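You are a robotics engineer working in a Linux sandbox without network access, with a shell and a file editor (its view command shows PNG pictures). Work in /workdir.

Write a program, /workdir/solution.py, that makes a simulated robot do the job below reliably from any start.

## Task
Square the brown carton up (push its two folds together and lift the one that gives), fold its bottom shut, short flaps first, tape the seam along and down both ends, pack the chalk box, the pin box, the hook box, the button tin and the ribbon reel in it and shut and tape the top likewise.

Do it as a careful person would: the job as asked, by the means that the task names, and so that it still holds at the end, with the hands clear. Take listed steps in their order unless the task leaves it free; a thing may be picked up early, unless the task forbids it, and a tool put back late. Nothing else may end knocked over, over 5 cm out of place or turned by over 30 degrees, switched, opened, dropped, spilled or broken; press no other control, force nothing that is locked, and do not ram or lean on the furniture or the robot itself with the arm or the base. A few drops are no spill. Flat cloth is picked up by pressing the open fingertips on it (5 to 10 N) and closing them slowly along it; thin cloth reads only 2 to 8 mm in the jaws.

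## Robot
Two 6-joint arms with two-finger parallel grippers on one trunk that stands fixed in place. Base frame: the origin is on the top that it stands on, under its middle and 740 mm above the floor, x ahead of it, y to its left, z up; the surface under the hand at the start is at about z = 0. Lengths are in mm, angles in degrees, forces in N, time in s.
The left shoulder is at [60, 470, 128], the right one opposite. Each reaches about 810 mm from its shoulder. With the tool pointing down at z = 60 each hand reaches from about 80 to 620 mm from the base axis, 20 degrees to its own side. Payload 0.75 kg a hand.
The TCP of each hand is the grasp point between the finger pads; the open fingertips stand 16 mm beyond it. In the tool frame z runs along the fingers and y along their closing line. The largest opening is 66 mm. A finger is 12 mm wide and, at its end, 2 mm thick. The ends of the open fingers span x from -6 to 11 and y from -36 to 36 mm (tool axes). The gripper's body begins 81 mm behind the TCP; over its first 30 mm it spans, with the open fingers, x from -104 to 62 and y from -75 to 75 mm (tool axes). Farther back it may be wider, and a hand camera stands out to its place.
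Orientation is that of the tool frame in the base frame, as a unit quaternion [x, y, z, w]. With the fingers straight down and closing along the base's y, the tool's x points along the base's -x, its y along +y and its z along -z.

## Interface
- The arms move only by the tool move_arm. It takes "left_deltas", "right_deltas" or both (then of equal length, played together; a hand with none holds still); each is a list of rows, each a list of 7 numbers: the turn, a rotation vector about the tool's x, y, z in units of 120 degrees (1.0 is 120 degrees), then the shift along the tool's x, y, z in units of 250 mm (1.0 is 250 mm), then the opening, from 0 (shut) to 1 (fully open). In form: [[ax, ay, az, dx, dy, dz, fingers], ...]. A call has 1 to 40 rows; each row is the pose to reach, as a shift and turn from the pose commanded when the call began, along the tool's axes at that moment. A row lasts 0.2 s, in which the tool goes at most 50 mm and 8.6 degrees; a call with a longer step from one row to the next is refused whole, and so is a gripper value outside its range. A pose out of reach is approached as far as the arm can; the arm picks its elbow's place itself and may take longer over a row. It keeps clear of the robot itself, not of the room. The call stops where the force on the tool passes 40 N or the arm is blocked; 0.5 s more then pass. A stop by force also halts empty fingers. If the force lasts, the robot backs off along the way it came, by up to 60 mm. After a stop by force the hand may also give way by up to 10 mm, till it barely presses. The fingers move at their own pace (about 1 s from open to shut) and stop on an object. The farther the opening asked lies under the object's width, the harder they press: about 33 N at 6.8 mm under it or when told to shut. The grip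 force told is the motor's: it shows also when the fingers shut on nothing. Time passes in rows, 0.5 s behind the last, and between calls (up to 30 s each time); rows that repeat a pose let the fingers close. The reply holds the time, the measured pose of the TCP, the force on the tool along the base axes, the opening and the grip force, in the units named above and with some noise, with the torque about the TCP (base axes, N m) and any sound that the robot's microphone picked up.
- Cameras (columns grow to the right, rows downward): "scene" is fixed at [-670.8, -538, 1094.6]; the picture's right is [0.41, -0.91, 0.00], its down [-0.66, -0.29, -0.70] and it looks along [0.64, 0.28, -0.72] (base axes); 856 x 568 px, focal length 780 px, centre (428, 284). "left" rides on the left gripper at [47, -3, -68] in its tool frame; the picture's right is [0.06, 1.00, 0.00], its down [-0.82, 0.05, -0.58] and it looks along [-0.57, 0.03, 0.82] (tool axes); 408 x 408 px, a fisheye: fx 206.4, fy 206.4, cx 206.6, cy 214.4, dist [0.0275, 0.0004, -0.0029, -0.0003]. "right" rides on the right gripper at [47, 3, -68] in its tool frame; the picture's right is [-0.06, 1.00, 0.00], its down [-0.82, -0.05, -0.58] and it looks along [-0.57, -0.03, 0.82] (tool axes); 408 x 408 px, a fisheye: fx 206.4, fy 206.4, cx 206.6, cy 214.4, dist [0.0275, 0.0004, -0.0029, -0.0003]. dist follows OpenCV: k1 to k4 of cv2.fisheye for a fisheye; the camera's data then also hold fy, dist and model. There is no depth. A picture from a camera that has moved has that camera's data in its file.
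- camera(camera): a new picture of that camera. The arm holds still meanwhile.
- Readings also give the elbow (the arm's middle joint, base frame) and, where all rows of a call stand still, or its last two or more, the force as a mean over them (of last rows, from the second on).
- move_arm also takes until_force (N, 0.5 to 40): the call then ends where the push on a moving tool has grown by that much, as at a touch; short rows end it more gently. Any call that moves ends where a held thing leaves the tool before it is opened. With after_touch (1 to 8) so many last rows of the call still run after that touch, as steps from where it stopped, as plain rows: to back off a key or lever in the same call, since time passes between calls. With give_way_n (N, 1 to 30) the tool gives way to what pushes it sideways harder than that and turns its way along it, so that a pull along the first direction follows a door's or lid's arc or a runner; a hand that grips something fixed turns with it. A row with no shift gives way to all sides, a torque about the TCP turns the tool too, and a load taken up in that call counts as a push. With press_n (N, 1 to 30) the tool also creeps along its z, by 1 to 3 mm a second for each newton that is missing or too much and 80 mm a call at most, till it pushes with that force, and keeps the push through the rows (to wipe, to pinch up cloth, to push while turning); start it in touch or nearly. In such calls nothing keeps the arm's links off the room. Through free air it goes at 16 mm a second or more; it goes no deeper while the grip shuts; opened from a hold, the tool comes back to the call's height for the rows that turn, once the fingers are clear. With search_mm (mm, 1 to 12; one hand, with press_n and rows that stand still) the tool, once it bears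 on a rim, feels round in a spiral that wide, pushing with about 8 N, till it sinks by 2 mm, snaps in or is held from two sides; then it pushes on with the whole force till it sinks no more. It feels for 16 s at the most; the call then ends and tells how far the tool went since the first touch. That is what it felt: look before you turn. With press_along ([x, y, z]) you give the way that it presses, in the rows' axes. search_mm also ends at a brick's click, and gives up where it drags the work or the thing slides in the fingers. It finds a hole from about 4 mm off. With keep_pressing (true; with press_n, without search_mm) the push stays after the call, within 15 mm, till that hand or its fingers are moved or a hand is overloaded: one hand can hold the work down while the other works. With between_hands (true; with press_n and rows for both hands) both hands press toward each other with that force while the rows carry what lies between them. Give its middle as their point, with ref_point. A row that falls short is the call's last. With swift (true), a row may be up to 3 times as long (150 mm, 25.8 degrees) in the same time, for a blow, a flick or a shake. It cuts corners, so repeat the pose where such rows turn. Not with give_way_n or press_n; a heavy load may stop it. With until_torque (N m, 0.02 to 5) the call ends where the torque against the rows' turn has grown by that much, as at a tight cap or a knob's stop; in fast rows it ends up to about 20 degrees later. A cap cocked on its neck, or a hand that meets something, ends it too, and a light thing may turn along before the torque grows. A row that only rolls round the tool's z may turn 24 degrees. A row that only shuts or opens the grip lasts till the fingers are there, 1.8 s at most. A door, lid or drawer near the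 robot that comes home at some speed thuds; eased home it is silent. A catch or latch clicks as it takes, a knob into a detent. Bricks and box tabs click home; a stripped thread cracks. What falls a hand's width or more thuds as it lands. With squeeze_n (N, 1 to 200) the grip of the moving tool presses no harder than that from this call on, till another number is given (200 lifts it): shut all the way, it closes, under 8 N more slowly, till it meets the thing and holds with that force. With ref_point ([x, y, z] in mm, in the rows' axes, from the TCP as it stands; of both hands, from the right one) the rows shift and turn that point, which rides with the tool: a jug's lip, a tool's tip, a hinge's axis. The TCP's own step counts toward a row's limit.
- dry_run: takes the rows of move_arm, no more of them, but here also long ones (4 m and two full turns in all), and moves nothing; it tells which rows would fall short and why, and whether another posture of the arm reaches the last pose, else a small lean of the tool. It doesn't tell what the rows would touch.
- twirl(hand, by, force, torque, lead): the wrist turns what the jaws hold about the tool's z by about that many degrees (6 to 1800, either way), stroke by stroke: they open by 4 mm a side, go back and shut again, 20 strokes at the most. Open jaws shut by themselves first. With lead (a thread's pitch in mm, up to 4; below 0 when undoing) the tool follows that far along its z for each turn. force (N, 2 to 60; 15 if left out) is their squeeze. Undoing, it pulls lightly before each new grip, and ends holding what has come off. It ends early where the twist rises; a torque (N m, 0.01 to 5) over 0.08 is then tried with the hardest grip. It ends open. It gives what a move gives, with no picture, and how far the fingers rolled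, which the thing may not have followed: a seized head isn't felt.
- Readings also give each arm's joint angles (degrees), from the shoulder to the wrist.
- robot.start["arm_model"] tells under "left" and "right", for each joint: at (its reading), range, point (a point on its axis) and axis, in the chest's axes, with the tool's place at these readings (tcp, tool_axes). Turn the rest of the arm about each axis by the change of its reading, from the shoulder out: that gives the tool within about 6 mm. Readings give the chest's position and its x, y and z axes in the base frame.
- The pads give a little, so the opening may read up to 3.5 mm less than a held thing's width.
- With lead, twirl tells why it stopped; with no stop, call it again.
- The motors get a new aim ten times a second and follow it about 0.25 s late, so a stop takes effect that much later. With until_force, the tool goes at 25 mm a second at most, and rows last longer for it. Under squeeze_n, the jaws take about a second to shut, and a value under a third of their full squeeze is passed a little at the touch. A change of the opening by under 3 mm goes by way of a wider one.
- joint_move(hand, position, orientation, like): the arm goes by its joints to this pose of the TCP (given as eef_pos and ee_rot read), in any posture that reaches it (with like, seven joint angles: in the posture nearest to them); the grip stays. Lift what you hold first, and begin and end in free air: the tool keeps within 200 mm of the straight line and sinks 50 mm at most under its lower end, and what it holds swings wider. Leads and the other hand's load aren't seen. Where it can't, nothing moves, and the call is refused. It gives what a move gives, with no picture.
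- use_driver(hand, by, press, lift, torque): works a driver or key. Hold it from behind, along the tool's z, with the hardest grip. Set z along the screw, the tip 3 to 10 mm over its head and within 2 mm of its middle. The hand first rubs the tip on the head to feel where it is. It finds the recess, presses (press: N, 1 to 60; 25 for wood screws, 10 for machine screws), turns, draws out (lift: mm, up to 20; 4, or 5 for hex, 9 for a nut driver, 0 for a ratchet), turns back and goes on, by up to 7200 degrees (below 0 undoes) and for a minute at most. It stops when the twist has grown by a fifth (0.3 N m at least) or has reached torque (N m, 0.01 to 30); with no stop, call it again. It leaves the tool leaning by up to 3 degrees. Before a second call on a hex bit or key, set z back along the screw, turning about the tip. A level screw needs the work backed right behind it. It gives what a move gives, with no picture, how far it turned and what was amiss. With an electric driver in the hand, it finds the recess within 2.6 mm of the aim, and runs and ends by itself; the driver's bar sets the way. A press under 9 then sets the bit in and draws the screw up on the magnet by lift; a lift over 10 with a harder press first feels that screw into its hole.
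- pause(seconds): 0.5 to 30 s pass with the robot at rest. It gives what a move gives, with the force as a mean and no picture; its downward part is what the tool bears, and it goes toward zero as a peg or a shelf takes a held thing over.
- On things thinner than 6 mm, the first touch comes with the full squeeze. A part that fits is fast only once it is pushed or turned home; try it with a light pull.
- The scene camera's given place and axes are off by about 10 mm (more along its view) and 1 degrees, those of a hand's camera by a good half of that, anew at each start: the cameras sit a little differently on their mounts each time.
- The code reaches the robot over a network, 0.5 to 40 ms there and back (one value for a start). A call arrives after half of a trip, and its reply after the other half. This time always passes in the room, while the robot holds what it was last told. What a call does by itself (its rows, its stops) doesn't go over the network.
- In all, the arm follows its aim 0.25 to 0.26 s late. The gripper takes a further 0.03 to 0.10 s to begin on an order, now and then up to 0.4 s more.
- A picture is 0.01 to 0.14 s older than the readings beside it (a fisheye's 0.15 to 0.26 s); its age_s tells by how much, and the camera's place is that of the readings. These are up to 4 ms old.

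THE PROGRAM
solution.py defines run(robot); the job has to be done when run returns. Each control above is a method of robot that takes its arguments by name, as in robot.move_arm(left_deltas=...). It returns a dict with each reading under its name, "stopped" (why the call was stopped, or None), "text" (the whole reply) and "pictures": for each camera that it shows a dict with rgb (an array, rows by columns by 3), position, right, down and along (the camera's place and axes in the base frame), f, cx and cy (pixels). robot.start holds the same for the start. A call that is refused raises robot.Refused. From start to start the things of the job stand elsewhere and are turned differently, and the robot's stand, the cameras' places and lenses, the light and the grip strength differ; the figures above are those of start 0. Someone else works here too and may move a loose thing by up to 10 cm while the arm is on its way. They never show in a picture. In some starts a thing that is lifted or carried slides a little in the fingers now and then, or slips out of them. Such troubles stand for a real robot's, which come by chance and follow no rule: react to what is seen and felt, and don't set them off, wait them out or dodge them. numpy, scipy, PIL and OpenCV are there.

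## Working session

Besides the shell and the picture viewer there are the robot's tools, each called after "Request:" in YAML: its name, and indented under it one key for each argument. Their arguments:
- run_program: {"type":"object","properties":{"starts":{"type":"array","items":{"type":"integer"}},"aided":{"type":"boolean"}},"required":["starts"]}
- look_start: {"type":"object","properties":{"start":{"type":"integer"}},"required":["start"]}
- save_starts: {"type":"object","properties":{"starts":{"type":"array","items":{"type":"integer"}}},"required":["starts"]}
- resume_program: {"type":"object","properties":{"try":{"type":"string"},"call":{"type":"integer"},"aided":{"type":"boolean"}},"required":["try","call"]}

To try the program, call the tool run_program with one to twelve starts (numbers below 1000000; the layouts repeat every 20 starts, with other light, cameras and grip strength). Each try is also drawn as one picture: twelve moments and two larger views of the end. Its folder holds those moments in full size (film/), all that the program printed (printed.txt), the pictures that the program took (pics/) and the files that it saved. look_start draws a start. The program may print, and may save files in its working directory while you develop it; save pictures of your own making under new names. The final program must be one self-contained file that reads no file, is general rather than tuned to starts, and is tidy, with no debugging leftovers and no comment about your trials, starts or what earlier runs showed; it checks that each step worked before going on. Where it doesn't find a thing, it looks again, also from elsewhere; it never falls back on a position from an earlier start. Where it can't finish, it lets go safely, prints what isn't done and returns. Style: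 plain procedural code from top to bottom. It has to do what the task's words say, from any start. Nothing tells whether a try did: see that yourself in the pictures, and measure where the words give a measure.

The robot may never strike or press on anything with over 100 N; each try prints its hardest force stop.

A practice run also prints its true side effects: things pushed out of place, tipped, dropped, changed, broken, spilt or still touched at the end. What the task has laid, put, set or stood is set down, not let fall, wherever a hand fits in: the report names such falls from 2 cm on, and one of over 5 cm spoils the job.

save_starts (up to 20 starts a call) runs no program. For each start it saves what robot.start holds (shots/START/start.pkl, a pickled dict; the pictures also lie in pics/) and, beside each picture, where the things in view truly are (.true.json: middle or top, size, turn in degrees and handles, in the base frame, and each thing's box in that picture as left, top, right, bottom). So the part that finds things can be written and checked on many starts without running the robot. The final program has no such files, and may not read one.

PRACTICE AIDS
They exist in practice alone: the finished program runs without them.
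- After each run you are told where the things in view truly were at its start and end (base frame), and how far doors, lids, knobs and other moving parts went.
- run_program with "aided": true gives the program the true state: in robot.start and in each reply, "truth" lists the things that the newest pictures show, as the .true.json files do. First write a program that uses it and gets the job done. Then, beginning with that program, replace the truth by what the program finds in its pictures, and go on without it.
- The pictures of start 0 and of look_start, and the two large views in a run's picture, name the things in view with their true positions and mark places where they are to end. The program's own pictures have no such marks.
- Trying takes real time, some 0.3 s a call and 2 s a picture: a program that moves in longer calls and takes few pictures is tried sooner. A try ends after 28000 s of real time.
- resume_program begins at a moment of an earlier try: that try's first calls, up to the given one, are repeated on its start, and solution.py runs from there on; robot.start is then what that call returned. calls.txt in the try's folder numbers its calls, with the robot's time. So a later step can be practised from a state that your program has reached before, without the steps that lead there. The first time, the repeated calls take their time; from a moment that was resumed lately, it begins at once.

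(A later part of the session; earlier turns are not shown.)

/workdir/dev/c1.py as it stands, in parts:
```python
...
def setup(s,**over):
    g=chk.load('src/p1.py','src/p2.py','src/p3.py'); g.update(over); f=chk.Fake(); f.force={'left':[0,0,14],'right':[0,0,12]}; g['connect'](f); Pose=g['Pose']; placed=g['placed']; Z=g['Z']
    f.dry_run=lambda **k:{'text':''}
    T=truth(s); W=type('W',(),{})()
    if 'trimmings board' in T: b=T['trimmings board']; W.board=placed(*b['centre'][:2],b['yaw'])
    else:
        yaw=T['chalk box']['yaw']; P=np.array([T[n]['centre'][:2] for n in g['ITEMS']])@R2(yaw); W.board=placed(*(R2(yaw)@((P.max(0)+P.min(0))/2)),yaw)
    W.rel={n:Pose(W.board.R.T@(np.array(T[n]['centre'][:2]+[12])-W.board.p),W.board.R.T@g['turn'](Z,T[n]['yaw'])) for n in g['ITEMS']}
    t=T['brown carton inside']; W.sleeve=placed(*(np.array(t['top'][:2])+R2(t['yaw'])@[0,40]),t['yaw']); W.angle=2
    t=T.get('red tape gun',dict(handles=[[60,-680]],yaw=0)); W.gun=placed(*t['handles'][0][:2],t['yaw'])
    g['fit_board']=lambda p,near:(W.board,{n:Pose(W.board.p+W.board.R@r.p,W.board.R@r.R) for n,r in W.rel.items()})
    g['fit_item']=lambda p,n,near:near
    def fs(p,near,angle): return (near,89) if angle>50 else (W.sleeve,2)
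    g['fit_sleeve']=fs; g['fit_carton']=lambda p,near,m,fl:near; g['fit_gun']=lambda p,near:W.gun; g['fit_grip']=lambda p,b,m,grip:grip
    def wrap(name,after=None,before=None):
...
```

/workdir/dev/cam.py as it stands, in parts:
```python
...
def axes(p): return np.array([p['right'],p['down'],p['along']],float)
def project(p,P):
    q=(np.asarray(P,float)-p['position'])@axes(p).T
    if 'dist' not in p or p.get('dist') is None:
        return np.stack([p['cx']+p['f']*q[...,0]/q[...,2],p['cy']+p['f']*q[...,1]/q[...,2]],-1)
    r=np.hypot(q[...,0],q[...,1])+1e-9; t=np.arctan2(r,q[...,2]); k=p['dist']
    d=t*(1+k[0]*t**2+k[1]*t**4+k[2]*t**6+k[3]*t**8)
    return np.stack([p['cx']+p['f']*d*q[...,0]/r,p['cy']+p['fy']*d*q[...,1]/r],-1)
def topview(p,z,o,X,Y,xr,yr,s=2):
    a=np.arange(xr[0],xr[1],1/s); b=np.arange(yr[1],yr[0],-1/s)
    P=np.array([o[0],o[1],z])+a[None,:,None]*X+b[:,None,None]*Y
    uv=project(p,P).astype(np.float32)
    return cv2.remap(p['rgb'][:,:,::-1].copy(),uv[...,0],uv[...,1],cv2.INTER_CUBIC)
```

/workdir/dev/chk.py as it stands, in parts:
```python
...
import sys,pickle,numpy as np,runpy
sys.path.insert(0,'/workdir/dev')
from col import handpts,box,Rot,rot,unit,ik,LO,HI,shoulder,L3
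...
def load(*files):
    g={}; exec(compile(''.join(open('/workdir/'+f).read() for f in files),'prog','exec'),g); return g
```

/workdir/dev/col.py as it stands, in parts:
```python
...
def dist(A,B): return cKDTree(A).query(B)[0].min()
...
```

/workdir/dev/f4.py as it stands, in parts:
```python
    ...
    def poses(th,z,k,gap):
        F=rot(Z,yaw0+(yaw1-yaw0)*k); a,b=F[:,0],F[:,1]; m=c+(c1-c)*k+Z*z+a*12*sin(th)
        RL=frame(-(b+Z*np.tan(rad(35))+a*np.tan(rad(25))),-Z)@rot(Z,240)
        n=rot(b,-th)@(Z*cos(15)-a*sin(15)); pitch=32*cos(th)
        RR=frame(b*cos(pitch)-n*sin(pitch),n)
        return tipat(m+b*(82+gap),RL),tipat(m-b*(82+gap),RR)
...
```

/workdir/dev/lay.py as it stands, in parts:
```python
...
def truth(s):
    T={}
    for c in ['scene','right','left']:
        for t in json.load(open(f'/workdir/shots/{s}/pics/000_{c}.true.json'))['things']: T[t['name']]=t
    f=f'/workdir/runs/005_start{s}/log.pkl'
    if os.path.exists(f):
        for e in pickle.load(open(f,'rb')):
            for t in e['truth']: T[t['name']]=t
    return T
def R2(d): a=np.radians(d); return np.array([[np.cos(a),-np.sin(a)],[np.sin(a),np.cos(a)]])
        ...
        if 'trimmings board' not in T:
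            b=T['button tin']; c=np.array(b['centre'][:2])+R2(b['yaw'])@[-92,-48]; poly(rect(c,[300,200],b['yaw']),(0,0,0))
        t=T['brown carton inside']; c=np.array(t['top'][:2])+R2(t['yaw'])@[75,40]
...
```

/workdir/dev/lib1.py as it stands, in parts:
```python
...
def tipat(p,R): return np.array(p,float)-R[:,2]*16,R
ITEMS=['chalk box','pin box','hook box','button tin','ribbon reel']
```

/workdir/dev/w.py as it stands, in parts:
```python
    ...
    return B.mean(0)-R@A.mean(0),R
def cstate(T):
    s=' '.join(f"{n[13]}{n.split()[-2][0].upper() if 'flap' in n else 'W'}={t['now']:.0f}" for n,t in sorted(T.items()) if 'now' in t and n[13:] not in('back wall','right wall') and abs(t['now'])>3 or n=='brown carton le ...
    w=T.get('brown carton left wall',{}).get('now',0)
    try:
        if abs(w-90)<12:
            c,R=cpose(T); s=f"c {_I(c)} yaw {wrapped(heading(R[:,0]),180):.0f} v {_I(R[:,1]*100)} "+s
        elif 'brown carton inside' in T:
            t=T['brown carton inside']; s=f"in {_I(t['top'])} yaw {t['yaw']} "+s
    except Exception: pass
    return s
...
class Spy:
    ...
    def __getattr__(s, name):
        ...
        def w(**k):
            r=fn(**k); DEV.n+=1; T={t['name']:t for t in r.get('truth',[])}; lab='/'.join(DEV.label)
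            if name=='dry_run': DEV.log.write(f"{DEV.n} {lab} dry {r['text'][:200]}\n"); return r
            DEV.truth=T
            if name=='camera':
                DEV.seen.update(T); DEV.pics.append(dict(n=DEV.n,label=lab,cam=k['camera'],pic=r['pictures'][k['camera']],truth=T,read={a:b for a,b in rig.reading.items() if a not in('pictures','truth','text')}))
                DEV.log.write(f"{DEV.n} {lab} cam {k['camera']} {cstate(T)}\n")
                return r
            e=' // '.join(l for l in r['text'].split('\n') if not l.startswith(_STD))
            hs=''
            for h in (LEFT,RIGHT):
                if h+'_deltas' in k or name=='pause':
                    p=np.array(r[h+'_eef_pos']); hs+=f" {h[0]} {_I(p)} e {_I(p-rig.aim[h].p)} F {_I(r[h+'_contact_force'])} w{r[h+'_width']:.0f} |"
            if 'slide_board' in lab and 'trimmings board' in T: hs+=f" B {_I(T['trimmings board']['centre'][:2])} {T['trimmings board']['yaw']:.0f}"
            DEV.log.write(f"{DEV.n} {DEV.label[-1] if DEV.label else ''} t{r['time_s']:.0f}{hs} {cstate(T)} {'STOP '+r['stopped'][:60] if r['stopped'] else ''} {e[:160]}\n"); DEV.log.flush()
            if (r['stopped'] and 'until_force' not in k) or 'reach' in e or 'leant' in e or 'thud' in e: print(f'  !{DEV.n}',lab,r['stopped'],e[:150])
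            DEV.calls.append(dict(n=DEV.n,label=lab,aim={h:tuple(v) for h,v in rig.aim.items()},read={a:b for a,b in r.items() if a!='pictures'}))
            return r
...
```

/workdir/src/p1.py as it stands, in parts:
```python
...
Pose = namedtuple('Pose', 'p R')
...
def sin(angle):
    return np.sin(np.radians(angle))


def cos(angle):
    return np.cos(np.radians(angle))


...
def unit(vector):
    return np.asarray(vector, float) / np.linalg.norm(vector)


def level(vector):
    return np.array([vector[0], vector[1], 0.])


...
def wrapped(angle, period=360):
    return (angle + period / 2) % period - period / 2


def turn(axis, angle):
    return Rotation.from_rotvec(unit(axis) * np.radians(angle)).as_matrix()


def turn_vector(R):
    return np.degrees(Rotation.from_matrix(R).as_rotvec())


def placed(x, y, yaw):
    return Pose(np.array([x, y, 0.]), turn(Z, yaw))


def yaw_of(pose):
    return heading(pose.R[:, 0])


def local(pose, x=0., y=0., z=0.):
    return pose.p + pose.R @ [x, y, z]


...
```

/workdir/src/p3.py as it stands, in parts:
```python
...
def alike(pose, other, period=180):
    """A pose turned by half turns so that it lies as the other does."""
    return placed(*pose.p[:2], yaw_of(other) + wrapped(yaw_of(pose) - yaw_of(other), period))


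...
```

View /tmp/s.png

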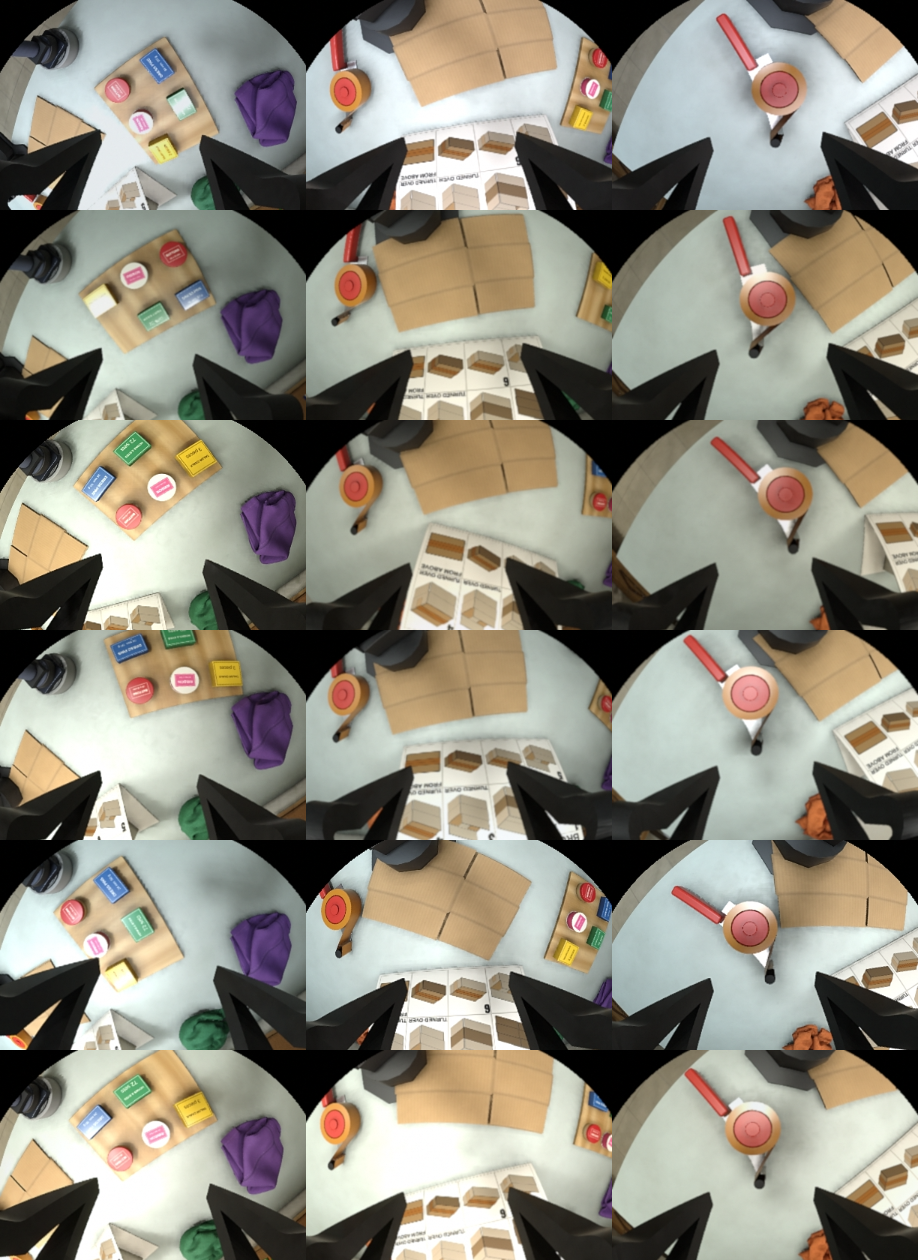

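```bash
cd /workdir; ls runs/041_start11/pics runs/040_start11/pics | grep png | tr '\n' ' '; cat dev/e24.py
```

```text
163_scene.png 166_right.png 174_scene.png 182_scene.png 184_left.png 185_right.png 195_left.png 213_scene.png 214_left.png 220_scene.png 223_scene.png 163_scene.png 166_right.png 175_scene.png 183_scene.png 199_scene.png 209_scene.png 213_scene.png 216_scene.png 218_scene.png 220_scene.png def run(robot):
    init(robot); takegun(); c,a,b=sframe(); h=170
    G,mv,off=tape(h,c,a,b)
    def rd():
        p,R=meas('right'); P=p+R@S.prel+R@S.Rrel@[236,-34,0]-c; return np.array([P@a,P@b,P[2]])
    def m(x,z,l):
        go('right',*G(x,h+z,l),mm=8,deg=2.5,hold=1); print((x,z,l),rd().round(),roller(c,a,b).round(),np.round(S.last['right_contact_force']),np.round(sframe()[0][:2]),ang('right bottom flap')); return 'snap' in S.last['text']
    go('right',S.cmd['right'][0]+Z*120)
    p,R=G(100,150,10); p=p+[-30,-230,0]
    jgo('right',p,R); go('right',*G(160,h+25,10)); go('right',*G(155,h-50,5),hold=1); settle('right'); look()
    regun(c,a,b)
    for x,z,l in ((140,-50,5),(100,-50,5),(85,-50,5),(88,-25,5),(90,0,5),(90,14,5),(75,14,8),(60,0,10),(40,-12,10),(0,-12,10)): m(x,z,l)
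    R=tilted(-b,48,b); q=tipat(c+a*-10+b*54+Z*(h+3),R); S.grip['left']=1
    p0,R0=S.cmd['left']
    play({'left':way('left',[(p0+Z*50,R0),(p0+Z*50+b*90,R0),up(q,40),up(q,15)])}); settle('left'); go('left',*up(q,-22),mm=8,hold=1)
    save('scene','s0',1)
    off-=b*6
    for x,z,l in ((-40,-15,20),(-80,-15,36),(-100,-10,50),(-108,-2,55),(-114,0,55),(-120,0,55),(-124,-2,55),(-122,-10,55),(-112,-18,55)): m(x,z,l)
    save('scene','s1',1)
    for x,z,l in ((-100,-26,55),(-92,-36,55),(-90,-50,55)): m(x,z,l)
    save('scene','s2',1)
    for l in (50,46,42,38,34,30):
        if m(-90,-50,l): break
    else:
        for z in (-58,-66,-74,-82):
            if m(-95,z,l): break
    save('scene','s3',1)
    go('right',S.cmd['right'][0]-a*55,mm=10); save('scene','s4',1)
    go('right',S.cmd['right'][0]+Z*90-b*50,mm=15); save('scene','s5',1)
    done()
```

```bash
cd /workdir; python3 - <<'E'
import pickle,glob,cv2,numpy as np,sys
sys.path.insert(0,'dev'); from cam import *
ims=[]
for s in (1,4,7,8,9,10,11,12,13,14,16,18):
    D=pickle.load(open(f'runs/005_start{s}/log.pkl','rb')); e=D[0]; T={t['name']:t for t in e['truth']}; b=T['trimmings board']; a=np.radians(b['yaw'])
    ims.append(topview(e['pic'],37,b['centre'],np.array([np.cos(a),np.sin(a),0]),np.array([-np.sin(a),np.cos(a),0]),(-160,160),(-120,120),1))
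cv2.imwrite('/tmp/s.png',np.vstack([np.hstack(ims[i:i+4]) for i in (0,4,8)]))
E
```

```text
(no output)
```

View /tmp/s.png

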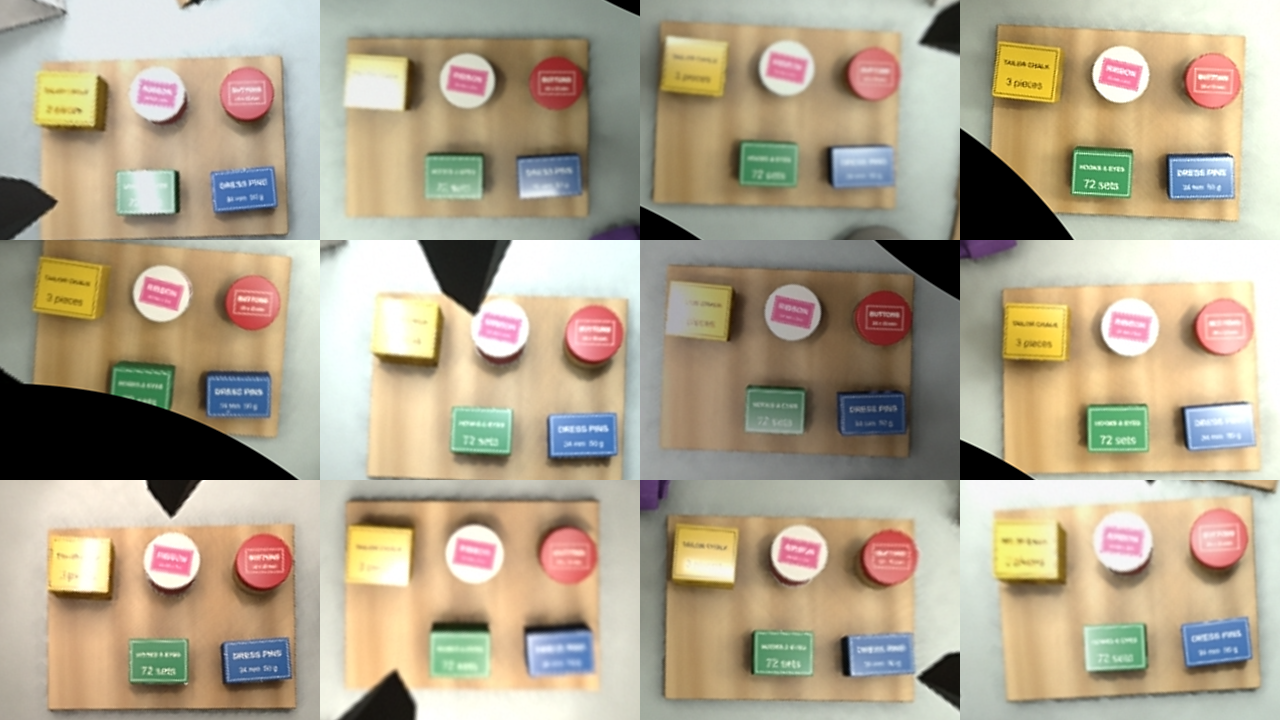

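```bash
cd /workdir; cp src/p2.py dev/p2_old.py; cat > src/p2.py <<'E'
# ---------------------------------------------------------------- finding a shape in pictures

View = namedtuple('View', 'p R tool focal centre dist hsv shades hidden')
Paint = namedtuple('Paint', 'hue spread saturation')
Fit = namedtuple('Fit', 'pose values match views')


def view_of(shot, tool):
    """A hand camera's picture, white-balanced on its grey parts. The black robot hides what is behind it."""
    rgb = cv2.GaussianBlur(shot['rgb'].astype(np.float32), (0, 0), 0.7)
    top = rgb.max(axis=2)
    grey = rgb[(rgb.min(axis=2) > 0.78 * top) & (top > 70) & (top < 252)]
    white = np.median(grey, axis=0) if len(grey) > 500 else np.full(3, 150, np.float32)
    rgb *= 1 + (white.mean() / white - 1) * np.clip((258 - top[..., None]) / 20, 0, 1)
    light = rgb.mean(axis=2, keepdims=True)
    hsv = cv2.cvtColor(rgb, cv2.COLOR_RGB2HSV)
    black = (top < 75) & (np.ptp(rgb, axis=2) < 9 + 0.2 * top)
    return View(np.array(shot['position'], float), np.column_stack([shot['right'], shot['down'], shot['along']]), tool,
                np.array([shot['f'], shot['fy']]), np.array([shot['cx'], shot['cy']]), shot['dist'], hsv,
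                np.dstack([(rgb - light) / (light + 25), 0.6 * np.log(light + 25)]),
                cv2.morphologyEx(black.astype(np.float32), cv2.MORPH_OPEN, np.ones((5, 5))))


def project(view, points):
    ray = (points - view.p) @ view.R
    aside = np.hypot(ray[..., 0], ray[..., 1]) + 1e-9
    angle = np.arctan2(aside, ray[..., 2])
    bent = angle * np.polyval([*view.dist[::-1], 1], angle ** 2)
    return view.centre + view.focal * ray[..., :2] * (bent / aside)[..., None]


def sample(image, pixels, outside=0.):
    flat = pixels.reshape(-1, pixels.shape[-2], 2).astype(np.float32)
    parts = [cv2.remap(image, flat[first:first + 30000], None, cv2.INTER_LINEAR, borderValue=outside)
             for first in range(0, len(flat), 30000)]
    return np.concatenate(parts).reshape(pixels.shape[:-1] + image.shape[2:])


def painted(view, paint):
    """1 where a picture has that colour, 0 where it has another and 0.5 where it is hidden."""
    hue, saturation = view.hsv[..., 0], view.hsv[..., 1]
    share = (np.clip((paint.spread - np.abs(wrapped(hue - paint.hue))) / 4 + 0.5, 0, 1)
             * np.clip(3 * saturation / paint.saturation - 2, 0, 1))
    return np.where(view.hidden > 0, 0.5, share).astype(np.float32)


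def rim_points(faces):
    """Points along the sides of convex faces, and the step from each to the next."""
    points, steps = [], []
    for face in faces:
        count = 40 // len(face)
        sides = np.roll(face, -1, axis=0) - face
        points.append((face + sides * (np.arange(count)[:, None, None] + 0.5) / count).reshape(-1, 3))
        steps.append(np.tile(sides / count, (count, 1)))
    return np.vstack(points), np.vstack(steps)


def first_hit(faces, eye, points):
    """How far towards each point a line of sight meets the nearest face: 1 at the point, infinite for none."""
    nearest = np.full(len(points), np.inf)
    for face in faces:
        normal = np.cross(face[1] - face[0], face[2] - face[1])
        share = (face[0] - eye) @ normal / ((points - eye) @ normal + 1e-9)
        inward = np.cross(normal, np.roll(face, -1, axis=0) - face)
        inside = ((eye + share[:, None] * (points - eye)) @ inward.T >= (face * inward).sum(axis=1)).all(axis=1)
        nearest = np.where(inside & (share > 0), np.minimum(nearest, share), nearest)
    return nearest


def rims_from(eye, faces):
    """The rim points; across each a unit vector, outwards on the silhouette; which are visible, and which on the silhouette."""
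    points, steps = rim_points(faces)
    across = np.cross(steps, points - eye)
    across /= np.linalg.norm(across, axis=1, keepdims=True) + 1e-9
    distance = np.linalg.norm(points - eye, axis=1)
    visible = first_hit(faces, eye, points) > 1 - 4 / distance
    ahead, behind = (np.isfinite(first_hit(faces, eye, points + across * side * distance[:, None] / 150)) for side in (1, -1))
    return points, np.where(ahead[:, None], -across, across), visible, visible & (ahead != behind)


def posed(pose, faces):
    return [pose.p + np.asarray(face, float) @ pose.R.T for face in faces]


def search(views, faces, paint, near, reach, swivel, step=10):
    """Tries level shifts and turns of a pose for that colour inside the shape's silhouette and another outside."""
    offsets = np.arange(-reach, reach + 1, step)
    shifts = np.array([[x, y, 0.] for x in offsets for y in offsets])
    probes = []
    for view in views:
        points, outwards, _, silhouette = rims_from(view.p, posed(near, faces))
        points, outwards = points[silhouette], outwards[silhouette]
        inner = np.vstack([points - outwards * step * 0.8, (points + points.mean(axis=0)) / 2])
        probes.append((view, cv2.GaussianBlur(painted(view, paint), (0, 0), 2), inner - near.p, points + outwards * step - near.p))
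    best = (-np.inf, near)
    for angle in np.arange(-swivel, swivel + 1, 6):
        R = turn(Z, angle)
        score = np.mean([sign * sample(mask, project(view, near.p + shifts[:, None] + part @ R.T), 0.5).mean(axis=1)
                         for view, mask, inner, outer in probes for sign, part in ((2, inner), (-2, outer))], axis=0)
        if score.max() > best[0]:
            best = (score.max(), Pose(near.p + shifts[score.argmax()], R @ near.R))
    return best


def edges_near(view, mask, faces, blur):
    """For each rim point: the pixel of the likeliest edge across it, that direction, the edge's strength, and its weight."""
    points, across, visible, silhouette = rims_from(view.p, faces)
    pixels = project(view, points)
    along = project(view, points + rim_points(faces)[1] * 0.1) - pixels
    spacing = np.linalg.norm(along, axis=1, keepdims=True) + 1e-9
    normal = along[:, ::-1] * [1, -1] / spacing
    normal *= np.sign(((project(view, points + across) - pixels) * normal).sum(axis=1, keepdims=True))
    offsets = np.arange(-2.5 * blur - 3, 2.5 * blur + 3.1, 0.5)
    lines = pixels[:, None] + normal[:, None] * offsets[:, None]
    shades, colour = sample(view.shades, lines), sample(mask, lines)
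    strength = np.linalg.norm(shades[:, 8:-4] - shades[:, 4:-8], axis=2)
    strength = strength / (strength + 0.1)
    strength[silhouette] *= np.clip(0.4 + 0.8 * (colour[:, :-12] - colour[:, 12:]), 0.1, 1.2)[silhouette]
    hidden = cv2.dilate(sample(view.hidden, lines, 1.), np.ones((1, 13)))[:, 6:-6]
    score = strength * (hidden < 0.3) * np.exp(-0.5 * (offsets[6:-6] / blur) ** 2)
    peak = (strength >= cv2.dilate(strength, np.ones((1, 5)))) * score
    best = peak.argmax(axis=1)
    weight = (silhouette if blur > 5 else visible) * (hidden[:, hidden.shape[1] // 2] < 0.3) * np.minimum(1, 2 * spacing[:, 0])
    rows = np.arange(len(points))
    return lines[rows, best + 6], normal, peak[rows, best], weight


def adjusted(view, change):
    """The camera as it truly stands: turned about its hand's TCP and shifted, both in the tool's axes."""
    R = Rotation.from_rotvec(view.tool.R @ np.radians(change[:3])).as_matrix()
    return view._replace(p=view.tool.p + R @ (view.p - view.tool.p) + view.tool.R @ change[3:], R=R @ view.R)


CAMERA_DOUBT = (2., 2., 3., 4., 4., 4.)


def refine(views, shape, paint, near, values=(), doubt=(), camera_doubt=CAMERA_DOUBT, blurs=(12, 9, 6, 4, 3, 2, 1.5, 1.5)):
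    """Lays a shape's rims on the pictures' edges by its level pose, the shape's own values and the cameras' true poses."""
    def state(change):
        pose = Pose(near.p + level(change), turn(Z, change[2]) @ near.R)
        own = np.add(values, change[3:3 + len(values)])
        return pose, own, [adjusted(view, part) for view, part in zip(views, change[3 + len(values):].reshape(-1, 6))]

    def misfit(change):
        pose, own, cameras = state(change)
        points = rim_points(posed(pose, shape(*own)))[0]
        return np.concatenate([project(camera, points) for camera in cameras])

    scale = np.concatenate([[40, 40, 20], doubt, np.tile(camera_doubt, len(views))])
    masks = [painted(view, paint) for view in views]
    change = np.zeros(len(scale))
    for blur in blurs:
        pose, own, cameras = state(change)
        found = [edges_near(camera, mask, posed(pose, shape(*own)), blur) for camera, mask in zip(cameras, masks)]
        targets, normals, strength, weight = map(np.concatenate, zip(*found))
        pixels = misfit(change)
        slopes = np.array([((misfit(change + nudged) - pixels) * normals).sum(axis=1) * 100 for nudged in np.diag(scale / 100)]).T
        gaps = ((targets - pixels) * normals).sum(axis=1)
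        step = np.zeros(len(scale))
        for _ in range(5):
            left = gaps - slopes @ step
            trust = weight * strength / (1 + (2 * left / blur) ** 2) / max(1, blur / 2) ** 2
            step = np.linalg.solve(slopes.T * trust @ slopes + np.eye(len(scale)), slopes.T * trust @ gaps - change / scale)
        change += step * scale
    pose, own, cameras = state(change)
    return Fit(pose, own, weight @ ((strength > 0.2) & (np.abs(left) < 1.5)) / (weight.sum() + 5), cameras)


# ---------------------------------------------------------------- the things

HALF_LENGTH, HALF_WIDTH, FLAP = 114., 79., 75.  # the carton from outside
BOTTOM_UP, UPRIGHT = 121., 48.  # height of the walls' middle
SHORT_CREASE, LONG_CREASE, LID = 41.5, 45.5, 49.  # above the walls' middle
BOARD = np.array([135., 100., 12.])  # half length, half width, height
GUN_HEIGHT = 29.
HUB, ROLLER = np.array([131., 26.5, 0.]), np.array([236., -34., 0.])  # from the middle of the gun's handle
BROWN, RED = Paint(33, 14, 0.2), Paint(0, 15, 0.25)
Item = namedtuple('Item', 'length width height round paint')
ITEMS = {'chalk box': Item(62., 55., 28., False, Paint(52, 10, 0.2)), 'button tin': Item(56., 56., 28., True, RED),
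         'hook box': Item(60., 45., 25., False, Paint(145, 30, 0.15)), 'ribbon reel': Item(56., 56., 28., True, Paint(322, 17, 0.2)),
         'pin box': Item(66., 42., 22., False, Paint(215, 25, 0.2))}


def oblong(first, last, half_width, *heights):
    return [np.array([[first, -half_width, z], [last, -half_width, z], [last, half_width, z], [first, half_width, z]]) for z in heights]


def disc(centre, radius, *heights):
    return [np.array([[centre[0] + radius * cos(angle), centre[1] + radius * sin(angle), z] for angle in range(0, 360, 18)])
            for z in heights]


def board_shape():
    return oblong(-BOARD[0], BOARD[0], BOARD[1], 0, BOARD[2])


def item_shape(size):
    if size.round:
        return disc(Z, size.width / 2, 0, size.height)
    return oblong(-size.length / 2, size.length / 2, size.width / 2, 0, size.height)


def gun_shape():
    return disc(HUB, 37, 58) + oblong(-60, 70, 11.5, 20, 38) + disc(HUB, 53, 4, 54)


def sleeve_shape(angle):
    """The carton lying on a long wall, its short walls at an angle to it."""
    lean = 150 * np.array([cos(angle), 0, sin(angle)]) + Z * 4
    ends = np.array([[-112., 0, 2], [112., 0, 2]])
    ring = [ends[0], ends[1], ends[1] + lean, ends[0] + lean, ends[0]]
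    return [np.array([one - Y * 119, other - Y * 119, other + Y * 119, one + Y * 119]) for one, other in zip(ring, ring[1:])]


def carton_shape(middle, shear, left, right, far, near):
    """The standing carton with its upper flaps at these angles: 0 is upright and 90 shut."""
    across = np.array([sin(shear), cos(shear), 0])
    faces = []
    for out, along, crease, angle in ((across * 78, X * 113, LONG_CREASE, left), (-across * 78, X * 113, LONG_CREASE, right),
                                      (X * 113, across * 78, SHORT_CREASE, far), (-X * 113, across * 78, SHORT_CREASE, near)):
        top, inwards = out + Z * (middle + crease + 1), -unit(out - unit(along) * (out @ unit(along)))
        faces.append(np.array([out - along, out + along, top + along, top - along]))
        tip, along = top + (FLAP + 1) * (Z * cos(angle) + inwards * sin(angle)), along - unit(along) * 4
        faces.append(np.array([top - along, top + along, tip + along, tip - along]))
    return faces
E
cat > dev/v.py <<'E'
"""offline helpers for perception"""
import sys,pickle,glob,cv2,numpy as np,time
sys.path.insert(0,'/workdir/dev')
import chk
g=chk.load('src/p1.py','src/p2.py','src/p3.py'); globals().update(g)
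w=open('/workdir/dev/w.py').read(); exec(w[w.index("MP={"):w.index("def cstate")])
def V(e):
    h=e['cam']; r=e['read']; return view_of(e['pic'],Pose(np.array(r[h+'_eef_pos'],float),Rotation.from_quat(r[h+'_ee_rot']).as_matrix()))
def draw(e,view,faces,im=None,col=(0,255,0),k=2):
    if im is None: im=cv2.resize(e['pic']['rgb'][:,:,::-1],None,fx=k,fy=k,interpolation=cv2.INTER_CUBIC)
    p,a,vis,sil=rims_from(view.p,faces)
    for u,s in zip(project(view,p[vis]),sil[vis]): cv2.circle(im,tuple(((u+0.5)*k).astype(int)),1,col if s else (255,0,255),-1)
    return im
def sheet(ims,cols,out='/tmp/s.png',crop=None):
    if crop: ims=[i[crop[0]:crop[1],crop[2]:crop[3]] for i in ims]
    ims=ims+[ims[0]*0]*(-len(ims)%cols); cv2.imwrite(out,np.vstack([np.hstack(ims[i:i+cols]) for i in range(0,len(ims),cols)]))
def camerr(v,u): 
    R=u.R@v.R.T; return np.r_[v.tool.R.T@turn_vector(R), v.tool.R.T@(u.p-v.tool.p-R@(v.p-v.tool.p))]
def survey():
    for s in (1,4,7,8,9,10,11,12,13,14,16,18): yield s,pickle.load(open(f'/workdir/runs/005_start{s}/log.pkl','rb'))
def TT(e): return e['truth'] if isinstance(e['truth'],dict) else {t['name']:t for t in e['truth']}
def I(v): return ' '.join(f'{x:5.1f}' for x in v)
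E
cat > /tmp/a.py <<'E'
import sys; sys.path.insert(0,'/workdir/dev')
from v import *
from lay import truth,R2
ims=[]
for s,D in survey():
    T=truth(s); t0=time.time(); out=f'{s:2d}'
    for k,(faces,shape,vals,dbt,paint,near,reach,sw,true) in enumerate([
      (board_shape(),board_shape,(),(),BROWN,placed(230,100,0),160,90,placed(*T['trimmings board']['centre'][:2],T['trimmings board']['yaw'])),
      (sleeve_shape(2),lambda:sleeve_shape(2),(),(),BROWN,placed(150,-270,-100),130,48,placed(*(np.array(T['brown carton inside']['top'][:2])+R2(T['brown carton inside']['yaw'])@[0,40]),T['brown carton inside']['yaw'])),
      (gun_shape()[:3],gun_shape,(),(),RED,placed(50,-680,0),100,42,placed(*T['red tape gun']['handles'][0][:2],T['red tape gun']['yaw']))]):
        v=V(D[k]); sc,p=search([v],faces,paint,near,reach,sw); f=refine([v],shape,paint,p,vals,dbt)
        out+=f" | {sc:.2f} {f.match:.2f} e {I(f.pose.p[:2]-true.p[:2])} {wrapped(yaw_of(f.pose)-yaw_of(true),180):4.1f} c{I(camerr(v,f.views[0])[:3])}"
        if s in(1,9,13): ims.append(draw(D[k],f.views[0],posed(f.pose,shape()),k=1))
    print(out,round(time.time()-t0,1))
sheet(ims,3,crop=(0,260,0,408))
E
python3 /tmp/a.py
```

```text
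 1 | 0.64 0.84 e   8.9   7.1  1.9 c  2.1  -1.9  -0.2 | 0.67 0.72 e  -4.3 -13.1  3.7 c -0.1  -3.2  -0.2 | 0.82 0.34 e   0.6  12.4 -0.0 c  0.5   1.0  -0.1 1.8
 4 | 0.63 0.84 e   8.9 -20.9 -0.3 c  0.1  -0.5  -0.0 | 0.81 0.66 e  12.9   4.2  0.3 c  1.4  -2.3   0.1 | 0.78 0.78 e  -1.1  12.1 -0.6 c -0.6   2.7   0.1 1.7
 7 | 0.70 0.80 e  -4.0   9.0 -2.4 c  2.4   0.2  -0.0 | 0.41 0.29 e  64.2  -0.6 -0.9 c  1.4  -0.4   0.1 | 0.81 0.42 e  36.8  10.0  1.2 c -2.3  -0.2  -0.2 1.6
 8 | 0.62 0.82 e  -4.2   4.1 -2.6 c -0.2  -0.2   0.0 | 0.61 0.68 e  -5.1   3.1 -0.1 c -0.1  -1.7  -0.1 | 0.73 0.33 e  13.4  25.7  4.9 c  0.8   0.5  -0.0 2.3
 9 | 0.58 0.76 e  17.7   1.6 -5.0 c -0.0   0.5   0.3 | 0.62 0.73 e  -4.1 -30.5  0.3 c  1.4   2.7   0.2 | 0.81 0.36 e  -2.2  -7.6 -0.7 c  0.5   1.6   0.1 3.1
10 | 0.63 0.77 e -11.0  22.6 -2.5 c -0.2  -0.6   0.0 | 0.71 0.86 e   0.4 -17.4 -4.5 c  1.4   0.2   0.1 | 0.84 0.41 e -16.8   9.7 -10.0 c -0.4   0.9  -0.2 3.3
11 | 0.67 0.83 e   2.0  -8.5 -2.3 c -0.4   0.5  -0.0 | 0.65 0.80 e   4.0   8.1 -5.1 c -0.8  -0.8  -0.2 | 0.82 0.40 e   4.5  18.1 -11.6 c -0.8  -0.7  -0.1 3.0
12 | 0.67 0.74 e -16.2  -1.8  1.3 c -1.4   0.1  -0.1 | 0.64 0.71 e  -8.7 -13.0  1.7 c -0.2  -0.4  -0.1 | 0.75 0.34 e  -9.6  -0.8 -2.6 c  0.6   0.6  -0.1 3.0
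13 | 0.67 0.84 e  -5.5  -1.3  0.3 c  0.3  -2.3   0.1 | 0.70 0.86 e   9.2 -25.4  0.1 c -0.4   0.3  -0.0 | 0.75 0.51 e -46.8 -10.7 -0.0 c  0.2   3.0  -0.1 3.0
14 | 0.62 0.83 e  -8.1  -3.5  0.1 c  0.0   0.5  -0.1 | 0.75 0.71 e   7.3  -7.8 -0.3 c  0.6   3.1   0.1 | 0.78 0.83 e  -8.4 -11.0  0.0 c  0.2   2.3  -0.1 2.7
16 | 0.68 0.84 e  -0.8   1.1 -0.9 c -0.2  -0.8   0.0 | 0.73 0.84 e  -8.6  -2.8  0.5 c -0.4  -0.0  -0.0 | 0.82 0.43 e   0.7   5.2 -4.2 c -1.0  -0.5  -0.2 2.2
18 | 0.66 0.82 e  -4.5   1.6  3.1 c -1.1   0.7   0.1 | 0.71 0.83 e   7.4   1.0  0.2 c -1.8  -0.7  -0.2 | 0.78 0.89 e -16.5   2.2  0.8 c -0.2   1.9   0.0 1.7
```

View /tmp/s.png

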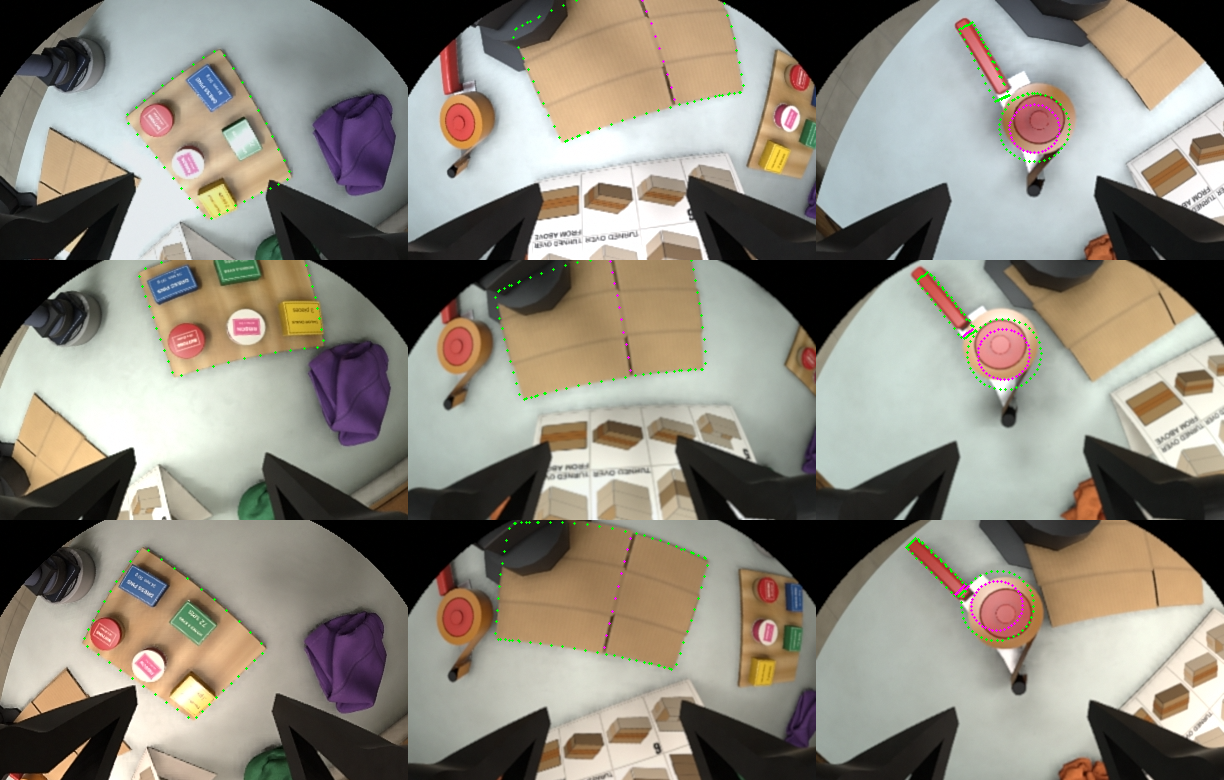

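```bash
cd /workdir; cat >> dev/v.py <<'E'
from scipy.optimize import least_squares
def truecam(v,fit,faces,true):
    """camera pose implied by a fit and the true pose -> error as rotation about TCP and shift, tool axes"""
    u=fit; R=true.R@u[0].R.T; c=u[1]; c=c._replace(p=true.p+R@(c.p-u[0].p),R=R@c.R); return camerr(v,c)
E
cat > /tmp/a.py <<'E'
import sys; sys.path.insert(0,'/workdir/dev')
from v import *
from lay import truth,R2
ims=[];E=[[],[],[]]
for s,D in survey():
    T=truth(s); t0=time.time(); out=f'{s:2d}'
    for k,(faces,shape,vals,dbt,paint,near,reach,sw,true) in enumerate([
      (board_shape(),board_shape,(),(),BROWN,placed(230,100,0),160,90,placed(*T['trimmings board']['centre'][:2],T['trimmings board']['yaw'])),
      (sleeve_shape(2),lambda:sleeve_shape(2),(),(),BROWN,placed(150,-270,-100),130,48,placed(*(np.array(T['brown carton inside']['top'][:2])+R2(T['brown carton inside']['yaw'])@[0,40]),T['brown carton inside']['yaw'])),
      (gun_shape()[:3],gun_shape,(),(),RED,placed(50,-680,0),100,42,placed(*T['red tape gun']['handles'][0][:2],T['red tape gun']['yaw']))]):
        v=V(D[k]); sc,p=search([v],faces,paint,near,reach,sw); f=refine([v],shape,paint,p,vals,dbt,(5,5,5,8,8,8),(12,9,6,4,3,2,2,1.5,1.5,1.5) if k<2 else (4,3,3,2,2,1.5,1.5))
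        e=truecam(v,(alike(f.pose,true),f.views[0]),faces,true); E[k].append(e)
        out+=f" | {f.match:.2f} {I(e)}"
    print(out)
for e in E: print(I(np.mean(e,0)),'+-',I(np.std(e,0)))
print([np.round(D[k]['read'][D[k]['cam']+'_joint angles']) for k in range(3)], [D[k]['read'][D[k]['cam']+'_eef_pos'] for k in range(3)])
E
python3 /tmp/a.py
```

```text
 1 | 0.84   3.2  -2.0   1.6   2.4  -3.4  -8.4 | 0.82  -0.8  -5.2   3.6  15.3   2.0   0.2 | 0.90   0.7   3.1   4.3 -27.5 -17.3   6.7
 4 | 0.84  -0.5   0.2  -0.4  17.0   5.1 -12.3 | 0.79   3.4  -2.3   0.7  14.9  11.2   2.9 | 0.85  -1.1   4.0  -0.6 -12.3 -11.0   9.9
 7 | 0.80   2.2  -0.7  -2.2  -2.6  -3.9 -10.2 | 0.36   1.2  -2.6  -0.2  72.1   0.5   0.9 | 0.83   0.6   5.2   0.7 -10.6  -7.9   7.6
 8 | 0.84  -1.0  -0.6  -2.8  -2.6  -0.7  -1.6 | 0.79  -0.4  -4.6  -0.1  12.3  -5.2  -8.3 | 0.87   4.5   1.5  -0.5  -7.8  -6.0  -2.8
 9 | 0.77   1.0   0.6  -4.6   8.0   3.8  -2.7 | 0.74   1.4   1.2   0.5   5.0  30.3 -10.5 | 0.84  -2.9   2.0   0.9 -14.1  -2.9  -1.6
10 | 0.83   0.2  -1.0  -2.3 -18.3  -6.7   4.8 | 0.86   1.6  -0.1  -4.3   0.6  23.6   1.7 | 0.83   1.1   0.6  -4.4  -8.5   6.8   6.3
11 | 0.83  -0.4   0.4  -2.3   7.3   6.3  -2.6 | 0.71  -1.0  -2.2  -5.4   2.4   0.6  -5.7 | 0.92  -0.3   3.4  -4.2 -21.0  -6.2  -2.2
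12 | 0.72  -1.9   0.2   1.3 -11.1   8.8   3.5 | 0.78  -1.5  -3.0   1.4  10.1   1.4  -6.2 | 0.79   0.5   0.6   2.6 -11.4  -7.2   7.0
13 | 0.87  -0.1  -2.9   0.3   0.6   2.0  -3.4 | 0.79  -0.2  -1.8  -0.1  22.7  26.0  -8.3 | 0.89  -4.2   1.4  -0.4 -15.7   2.0   4.5
14 | 0.83   0.3   0.2   0.0  -2.0   9.6   3.6 | 0.81   0.4  -0.9  -0.4  32.2   8.1 -15.1 | 0.88  -3.0   5.3  -0.4 -14.8  -0.3  -1.4
16 | 0.84  -0.4  -0.7  -0.9  -1.7  -1.8  -2.7 | 0.82  -0.9   0.5   0.5 -11.6  -0.4   1.4 | 0.88  -0.6   4.0   1.7 -27.9  -6.6  -0.7
18 | 0.82  -1.2   0.0   3.1  -2.5   3.6   8.2 | 0.83  -0.4  -2.2   0.2  18.4   4.8 -11.2 | 0.88  -0.9   3.9   0.7 -25.4   2.1   1.2
  0.1  -0.5  -0.8  -0.5   1.9  -2.0 +-   1.4   1.0   2.1   8.6   5.0   6.0
  0.2  -1.9  -0.3  16.2   8.6  -4.9 +-   1.4   1.8   2.3  20.0  11.3   5.8
 -0.5   2.9   0.0 -16.4  -4.5   2.9 +-   2.2   1.6   2.4   6.9   6.2   4.4
[array([ 63.,  15.,   0.,  57.,   0., 108.,  18.]), array([ 29., -21.,   0.,  92.,   0., 109.,  29.]), array([-51., -25.,   0., 101.,   1., 104., -21.])] [[252.2, 97.0, 295.1], [262.7, -359.8, 330.1], [197.6, -637.7, 295.9]]
```

```bash
cd /workdir; cat > /tmp/a.py <<'E'
import sys; sys.path.insert(0,'/workdir/dev')
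from v import *
ims=[]
for s in range(0,8):
    S=pickle.load(open(f'shots/{s}/start.pkl','rb'))
    for h in ('left','right')[s%2:][:1]:
        e=dict(cam=h,pic=S['pictures'][h],read=S); v=V(e)
        print(s,h,I(v.tool.R.T@(v.p-v.tool.p)),I(v.tool.R.T@v.R[:,2]*100),I(v.focal),I(v.centre),S[h+'_width'])
        im=cv2.resize(e['pic']['rgb'][:,:,::-1],None,fx=2,fy=2,interpolation=cv2.INTER_CUBIC)
        for x in(-6,6):
            for y in(-33,33): cv2.circle(im,tuple(((project(v,local(v.tool,x,y,16))+.5)*2).astype(int)),2,(0,0,255),-1)
        ims.append(im)
sheet(ims,3,crop=(290,500,190,650))
E
python3 /tmp/a.py
```

```text
0 left  47.3  -2.0 -67.9 -57.5   3.5  81.8 206.4 206.4 206.6 214.4 66.3
1 right  46.0   3.3 -68.7 -57.4  -3.5  81.8 206.4 206.4 206.6 214.4 66.3
2 left  46.4  -2.4 -68.1 -57.3   3.3  81.9 206.4 206.4 206.6 214.4 66.1
3 right  46.3   2.1 -68.7 -57.4  -3.4  81.8 206.4 206.4 206.6 214.4 65.9
4 left  46.2  -2.8 -67.8 -57.4   3.4  81.8 206.4 206.4 206.6 214.4 65.8
5 right  46.1   2.5 -69.1 -57.4  -3.3  81.8 206.4 206.4 206.6 214.4 66.2
6 left  47.5  -3.5 -67.8 -57.3   3.4  81.9 206.4 206.4 206.6 214.4 66.0
7 right  46.3   2.5 -68.6 -57.2  -3.4  82.0 206.4 206.4 206.6 214.4 66.2
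```

View /tmp/s.png

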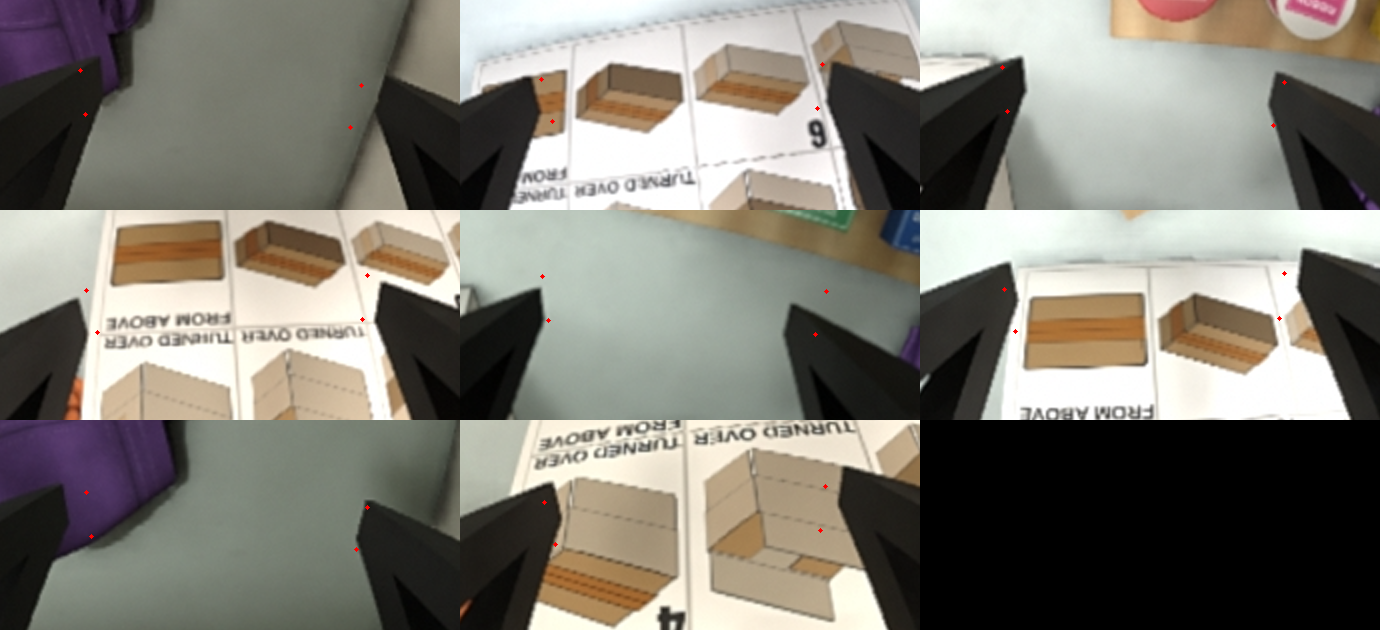

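```bash
cd /workdir; python3 - <<'E'
s=open('src/p2.py').read()
s=s.replace('''def sample(image''','''def mount_error(view):
    """How far the camera sits from its given place, in the tool's axes, by where the open fingertips show. None if they don't."""
    tips = np.array([local(view.tool, 6, side * 33, 16) for side in (-1, 1)])
    expected = project(view, tips)
    wedge = np.ones((48, 48), np.float32)
    cv2.fillPoly(wedge, [np.array([[32, 12], [33, 32], [27, 47], [0, 47], [0, 28]])], 0)
    found = []
    for (column, row), template, corner in zip(np.round(expected).astype(int), (wedge, wedge[:, ::-1].copy()), (32, 15)):
        window = np.clip(view.hsv[row - 34:row + 58, column - corner - 22:column - corner + 70, 2], 45, 110)
        _, likeness, _, place = cv2.minMaxLoc(cv2.matchTemplate(window, template, cv2.TM_CCOEFF_NORMED))
        if likeness < 0.8:
            return None
        found.append(np.add(place, [column - 22, row - 22]))
    slopes = np.array([(project(view, tips - axis) - expected).ravel() for axis in view.tool.R.T]).T
    return np.linalg.solve(slopes.T @ slopes + np.eye(3) / 20, slopes.T @ (found - expected).ravel())


def sample(image''')
open('src/p2.py','w').write(s)
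E
cat > /tmp/a.py <<'E'
import sys; sys.path.insert(0,'/workdir/dev')
from v import *
A=[]
for s,D in survey():
    S=pickle.load(open(f'shots/{s}/start.pkl','rb'))
    L=[V(dict(cam=h,pic=S['pictures'][h],read=S)) for h in('left','right')]
    m=[mount_error(v) for v in (L[0],V(D[0]),L[1],V(D[1]),V(D[2]))]
    print(s,' | '.join('None' if x is None else I(x) for x in m)); A+=[m[1],m[4]]
A=np.array([a for a in A if a is not None]); print(A.mean(0),A.std(0))
E
python3 /tmp/a.py
```

```text
1  -0.9   2.6  -6.2 |  -1.8   2.1  -5.8 |  -3.8  -0.4   3.5 |  -4.1  -0.4   4.0 |  -3.6  -0.8   3.4
4   7.1   4.7  -9.0 |   7.3   4.0  -8.9 |  -2.0  -3.1   4.1 |  -2.1  -3.0   4.5 |  -2.1  -3.6   4.2
7  -0.1  -0.5  -8.2 |  -0.3  -0.7  -7.3 |  -5.4  -4.1  -1.4 |  -5.4  -4.0  -0.4 |  -4.9  -4.3  -0.4
8  -1.1   1.4  -3.3 |  -1.5   2.2  -2.9 |   3.3   0.9  -5.0 |   3.3   0.5  -6.0 |   3.5   1.8  -6.8
9   6.2   3.9  -6.1 |   6.1   3.6  -4.8 |   1.4   1.5  -8.8 |   1.3   1.7  -8.7 |   1.6   1.2  -7.7
10 None | -13.6  -0.4   4.7 |  -1.4   2.4  -1.7 |  -1.1   2.5  -1.0 |  -1.4   2.3  -1.2
11   1.0   7.4  -1.6 |   0.9   7.0  -0.7 |  -4.1   6.5  -3.1 |  -4.1   6.4  -3.0 |  -3.7   6.3  -2.8
12  -6.8   1.5   1.6 |  -7.5   1.6   2.5 |   0.7   2.3   0.1 |   1.0   2.3   0.5 |   0.8   2.0   0.6
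13  -6.4   2.2  -5.0 |  -5.9   2.4  -5.0 |   0.6   1.2  -3.7 |   0.5   0.7  -4.1 |   1.0   1.0  -3.2
14  -9.5   6.1   6.1 | -10.0   5.2   6.3 |   2.7  -5.5  -7.2 |   3.0  -5.2  -6.8 |   3.2  -6.0  -7.0
16  -2.2   4.3  -1.9 |  -2.1   3.4  -2.4 |  -6.3  -5.2  -5.8 |  -7.0  -5.3  -5.9 |  -6.2  -5.8  -5.9
18 None |  -9.1  -2.7   7.0 |  -5.2  -0.9  -3.4 |  -5.2  -0.8  -3.3 |  -4.9  -1.5  -3.1
[-2.2  0.8 -2. ] [4.9 3.4 4.6]
```

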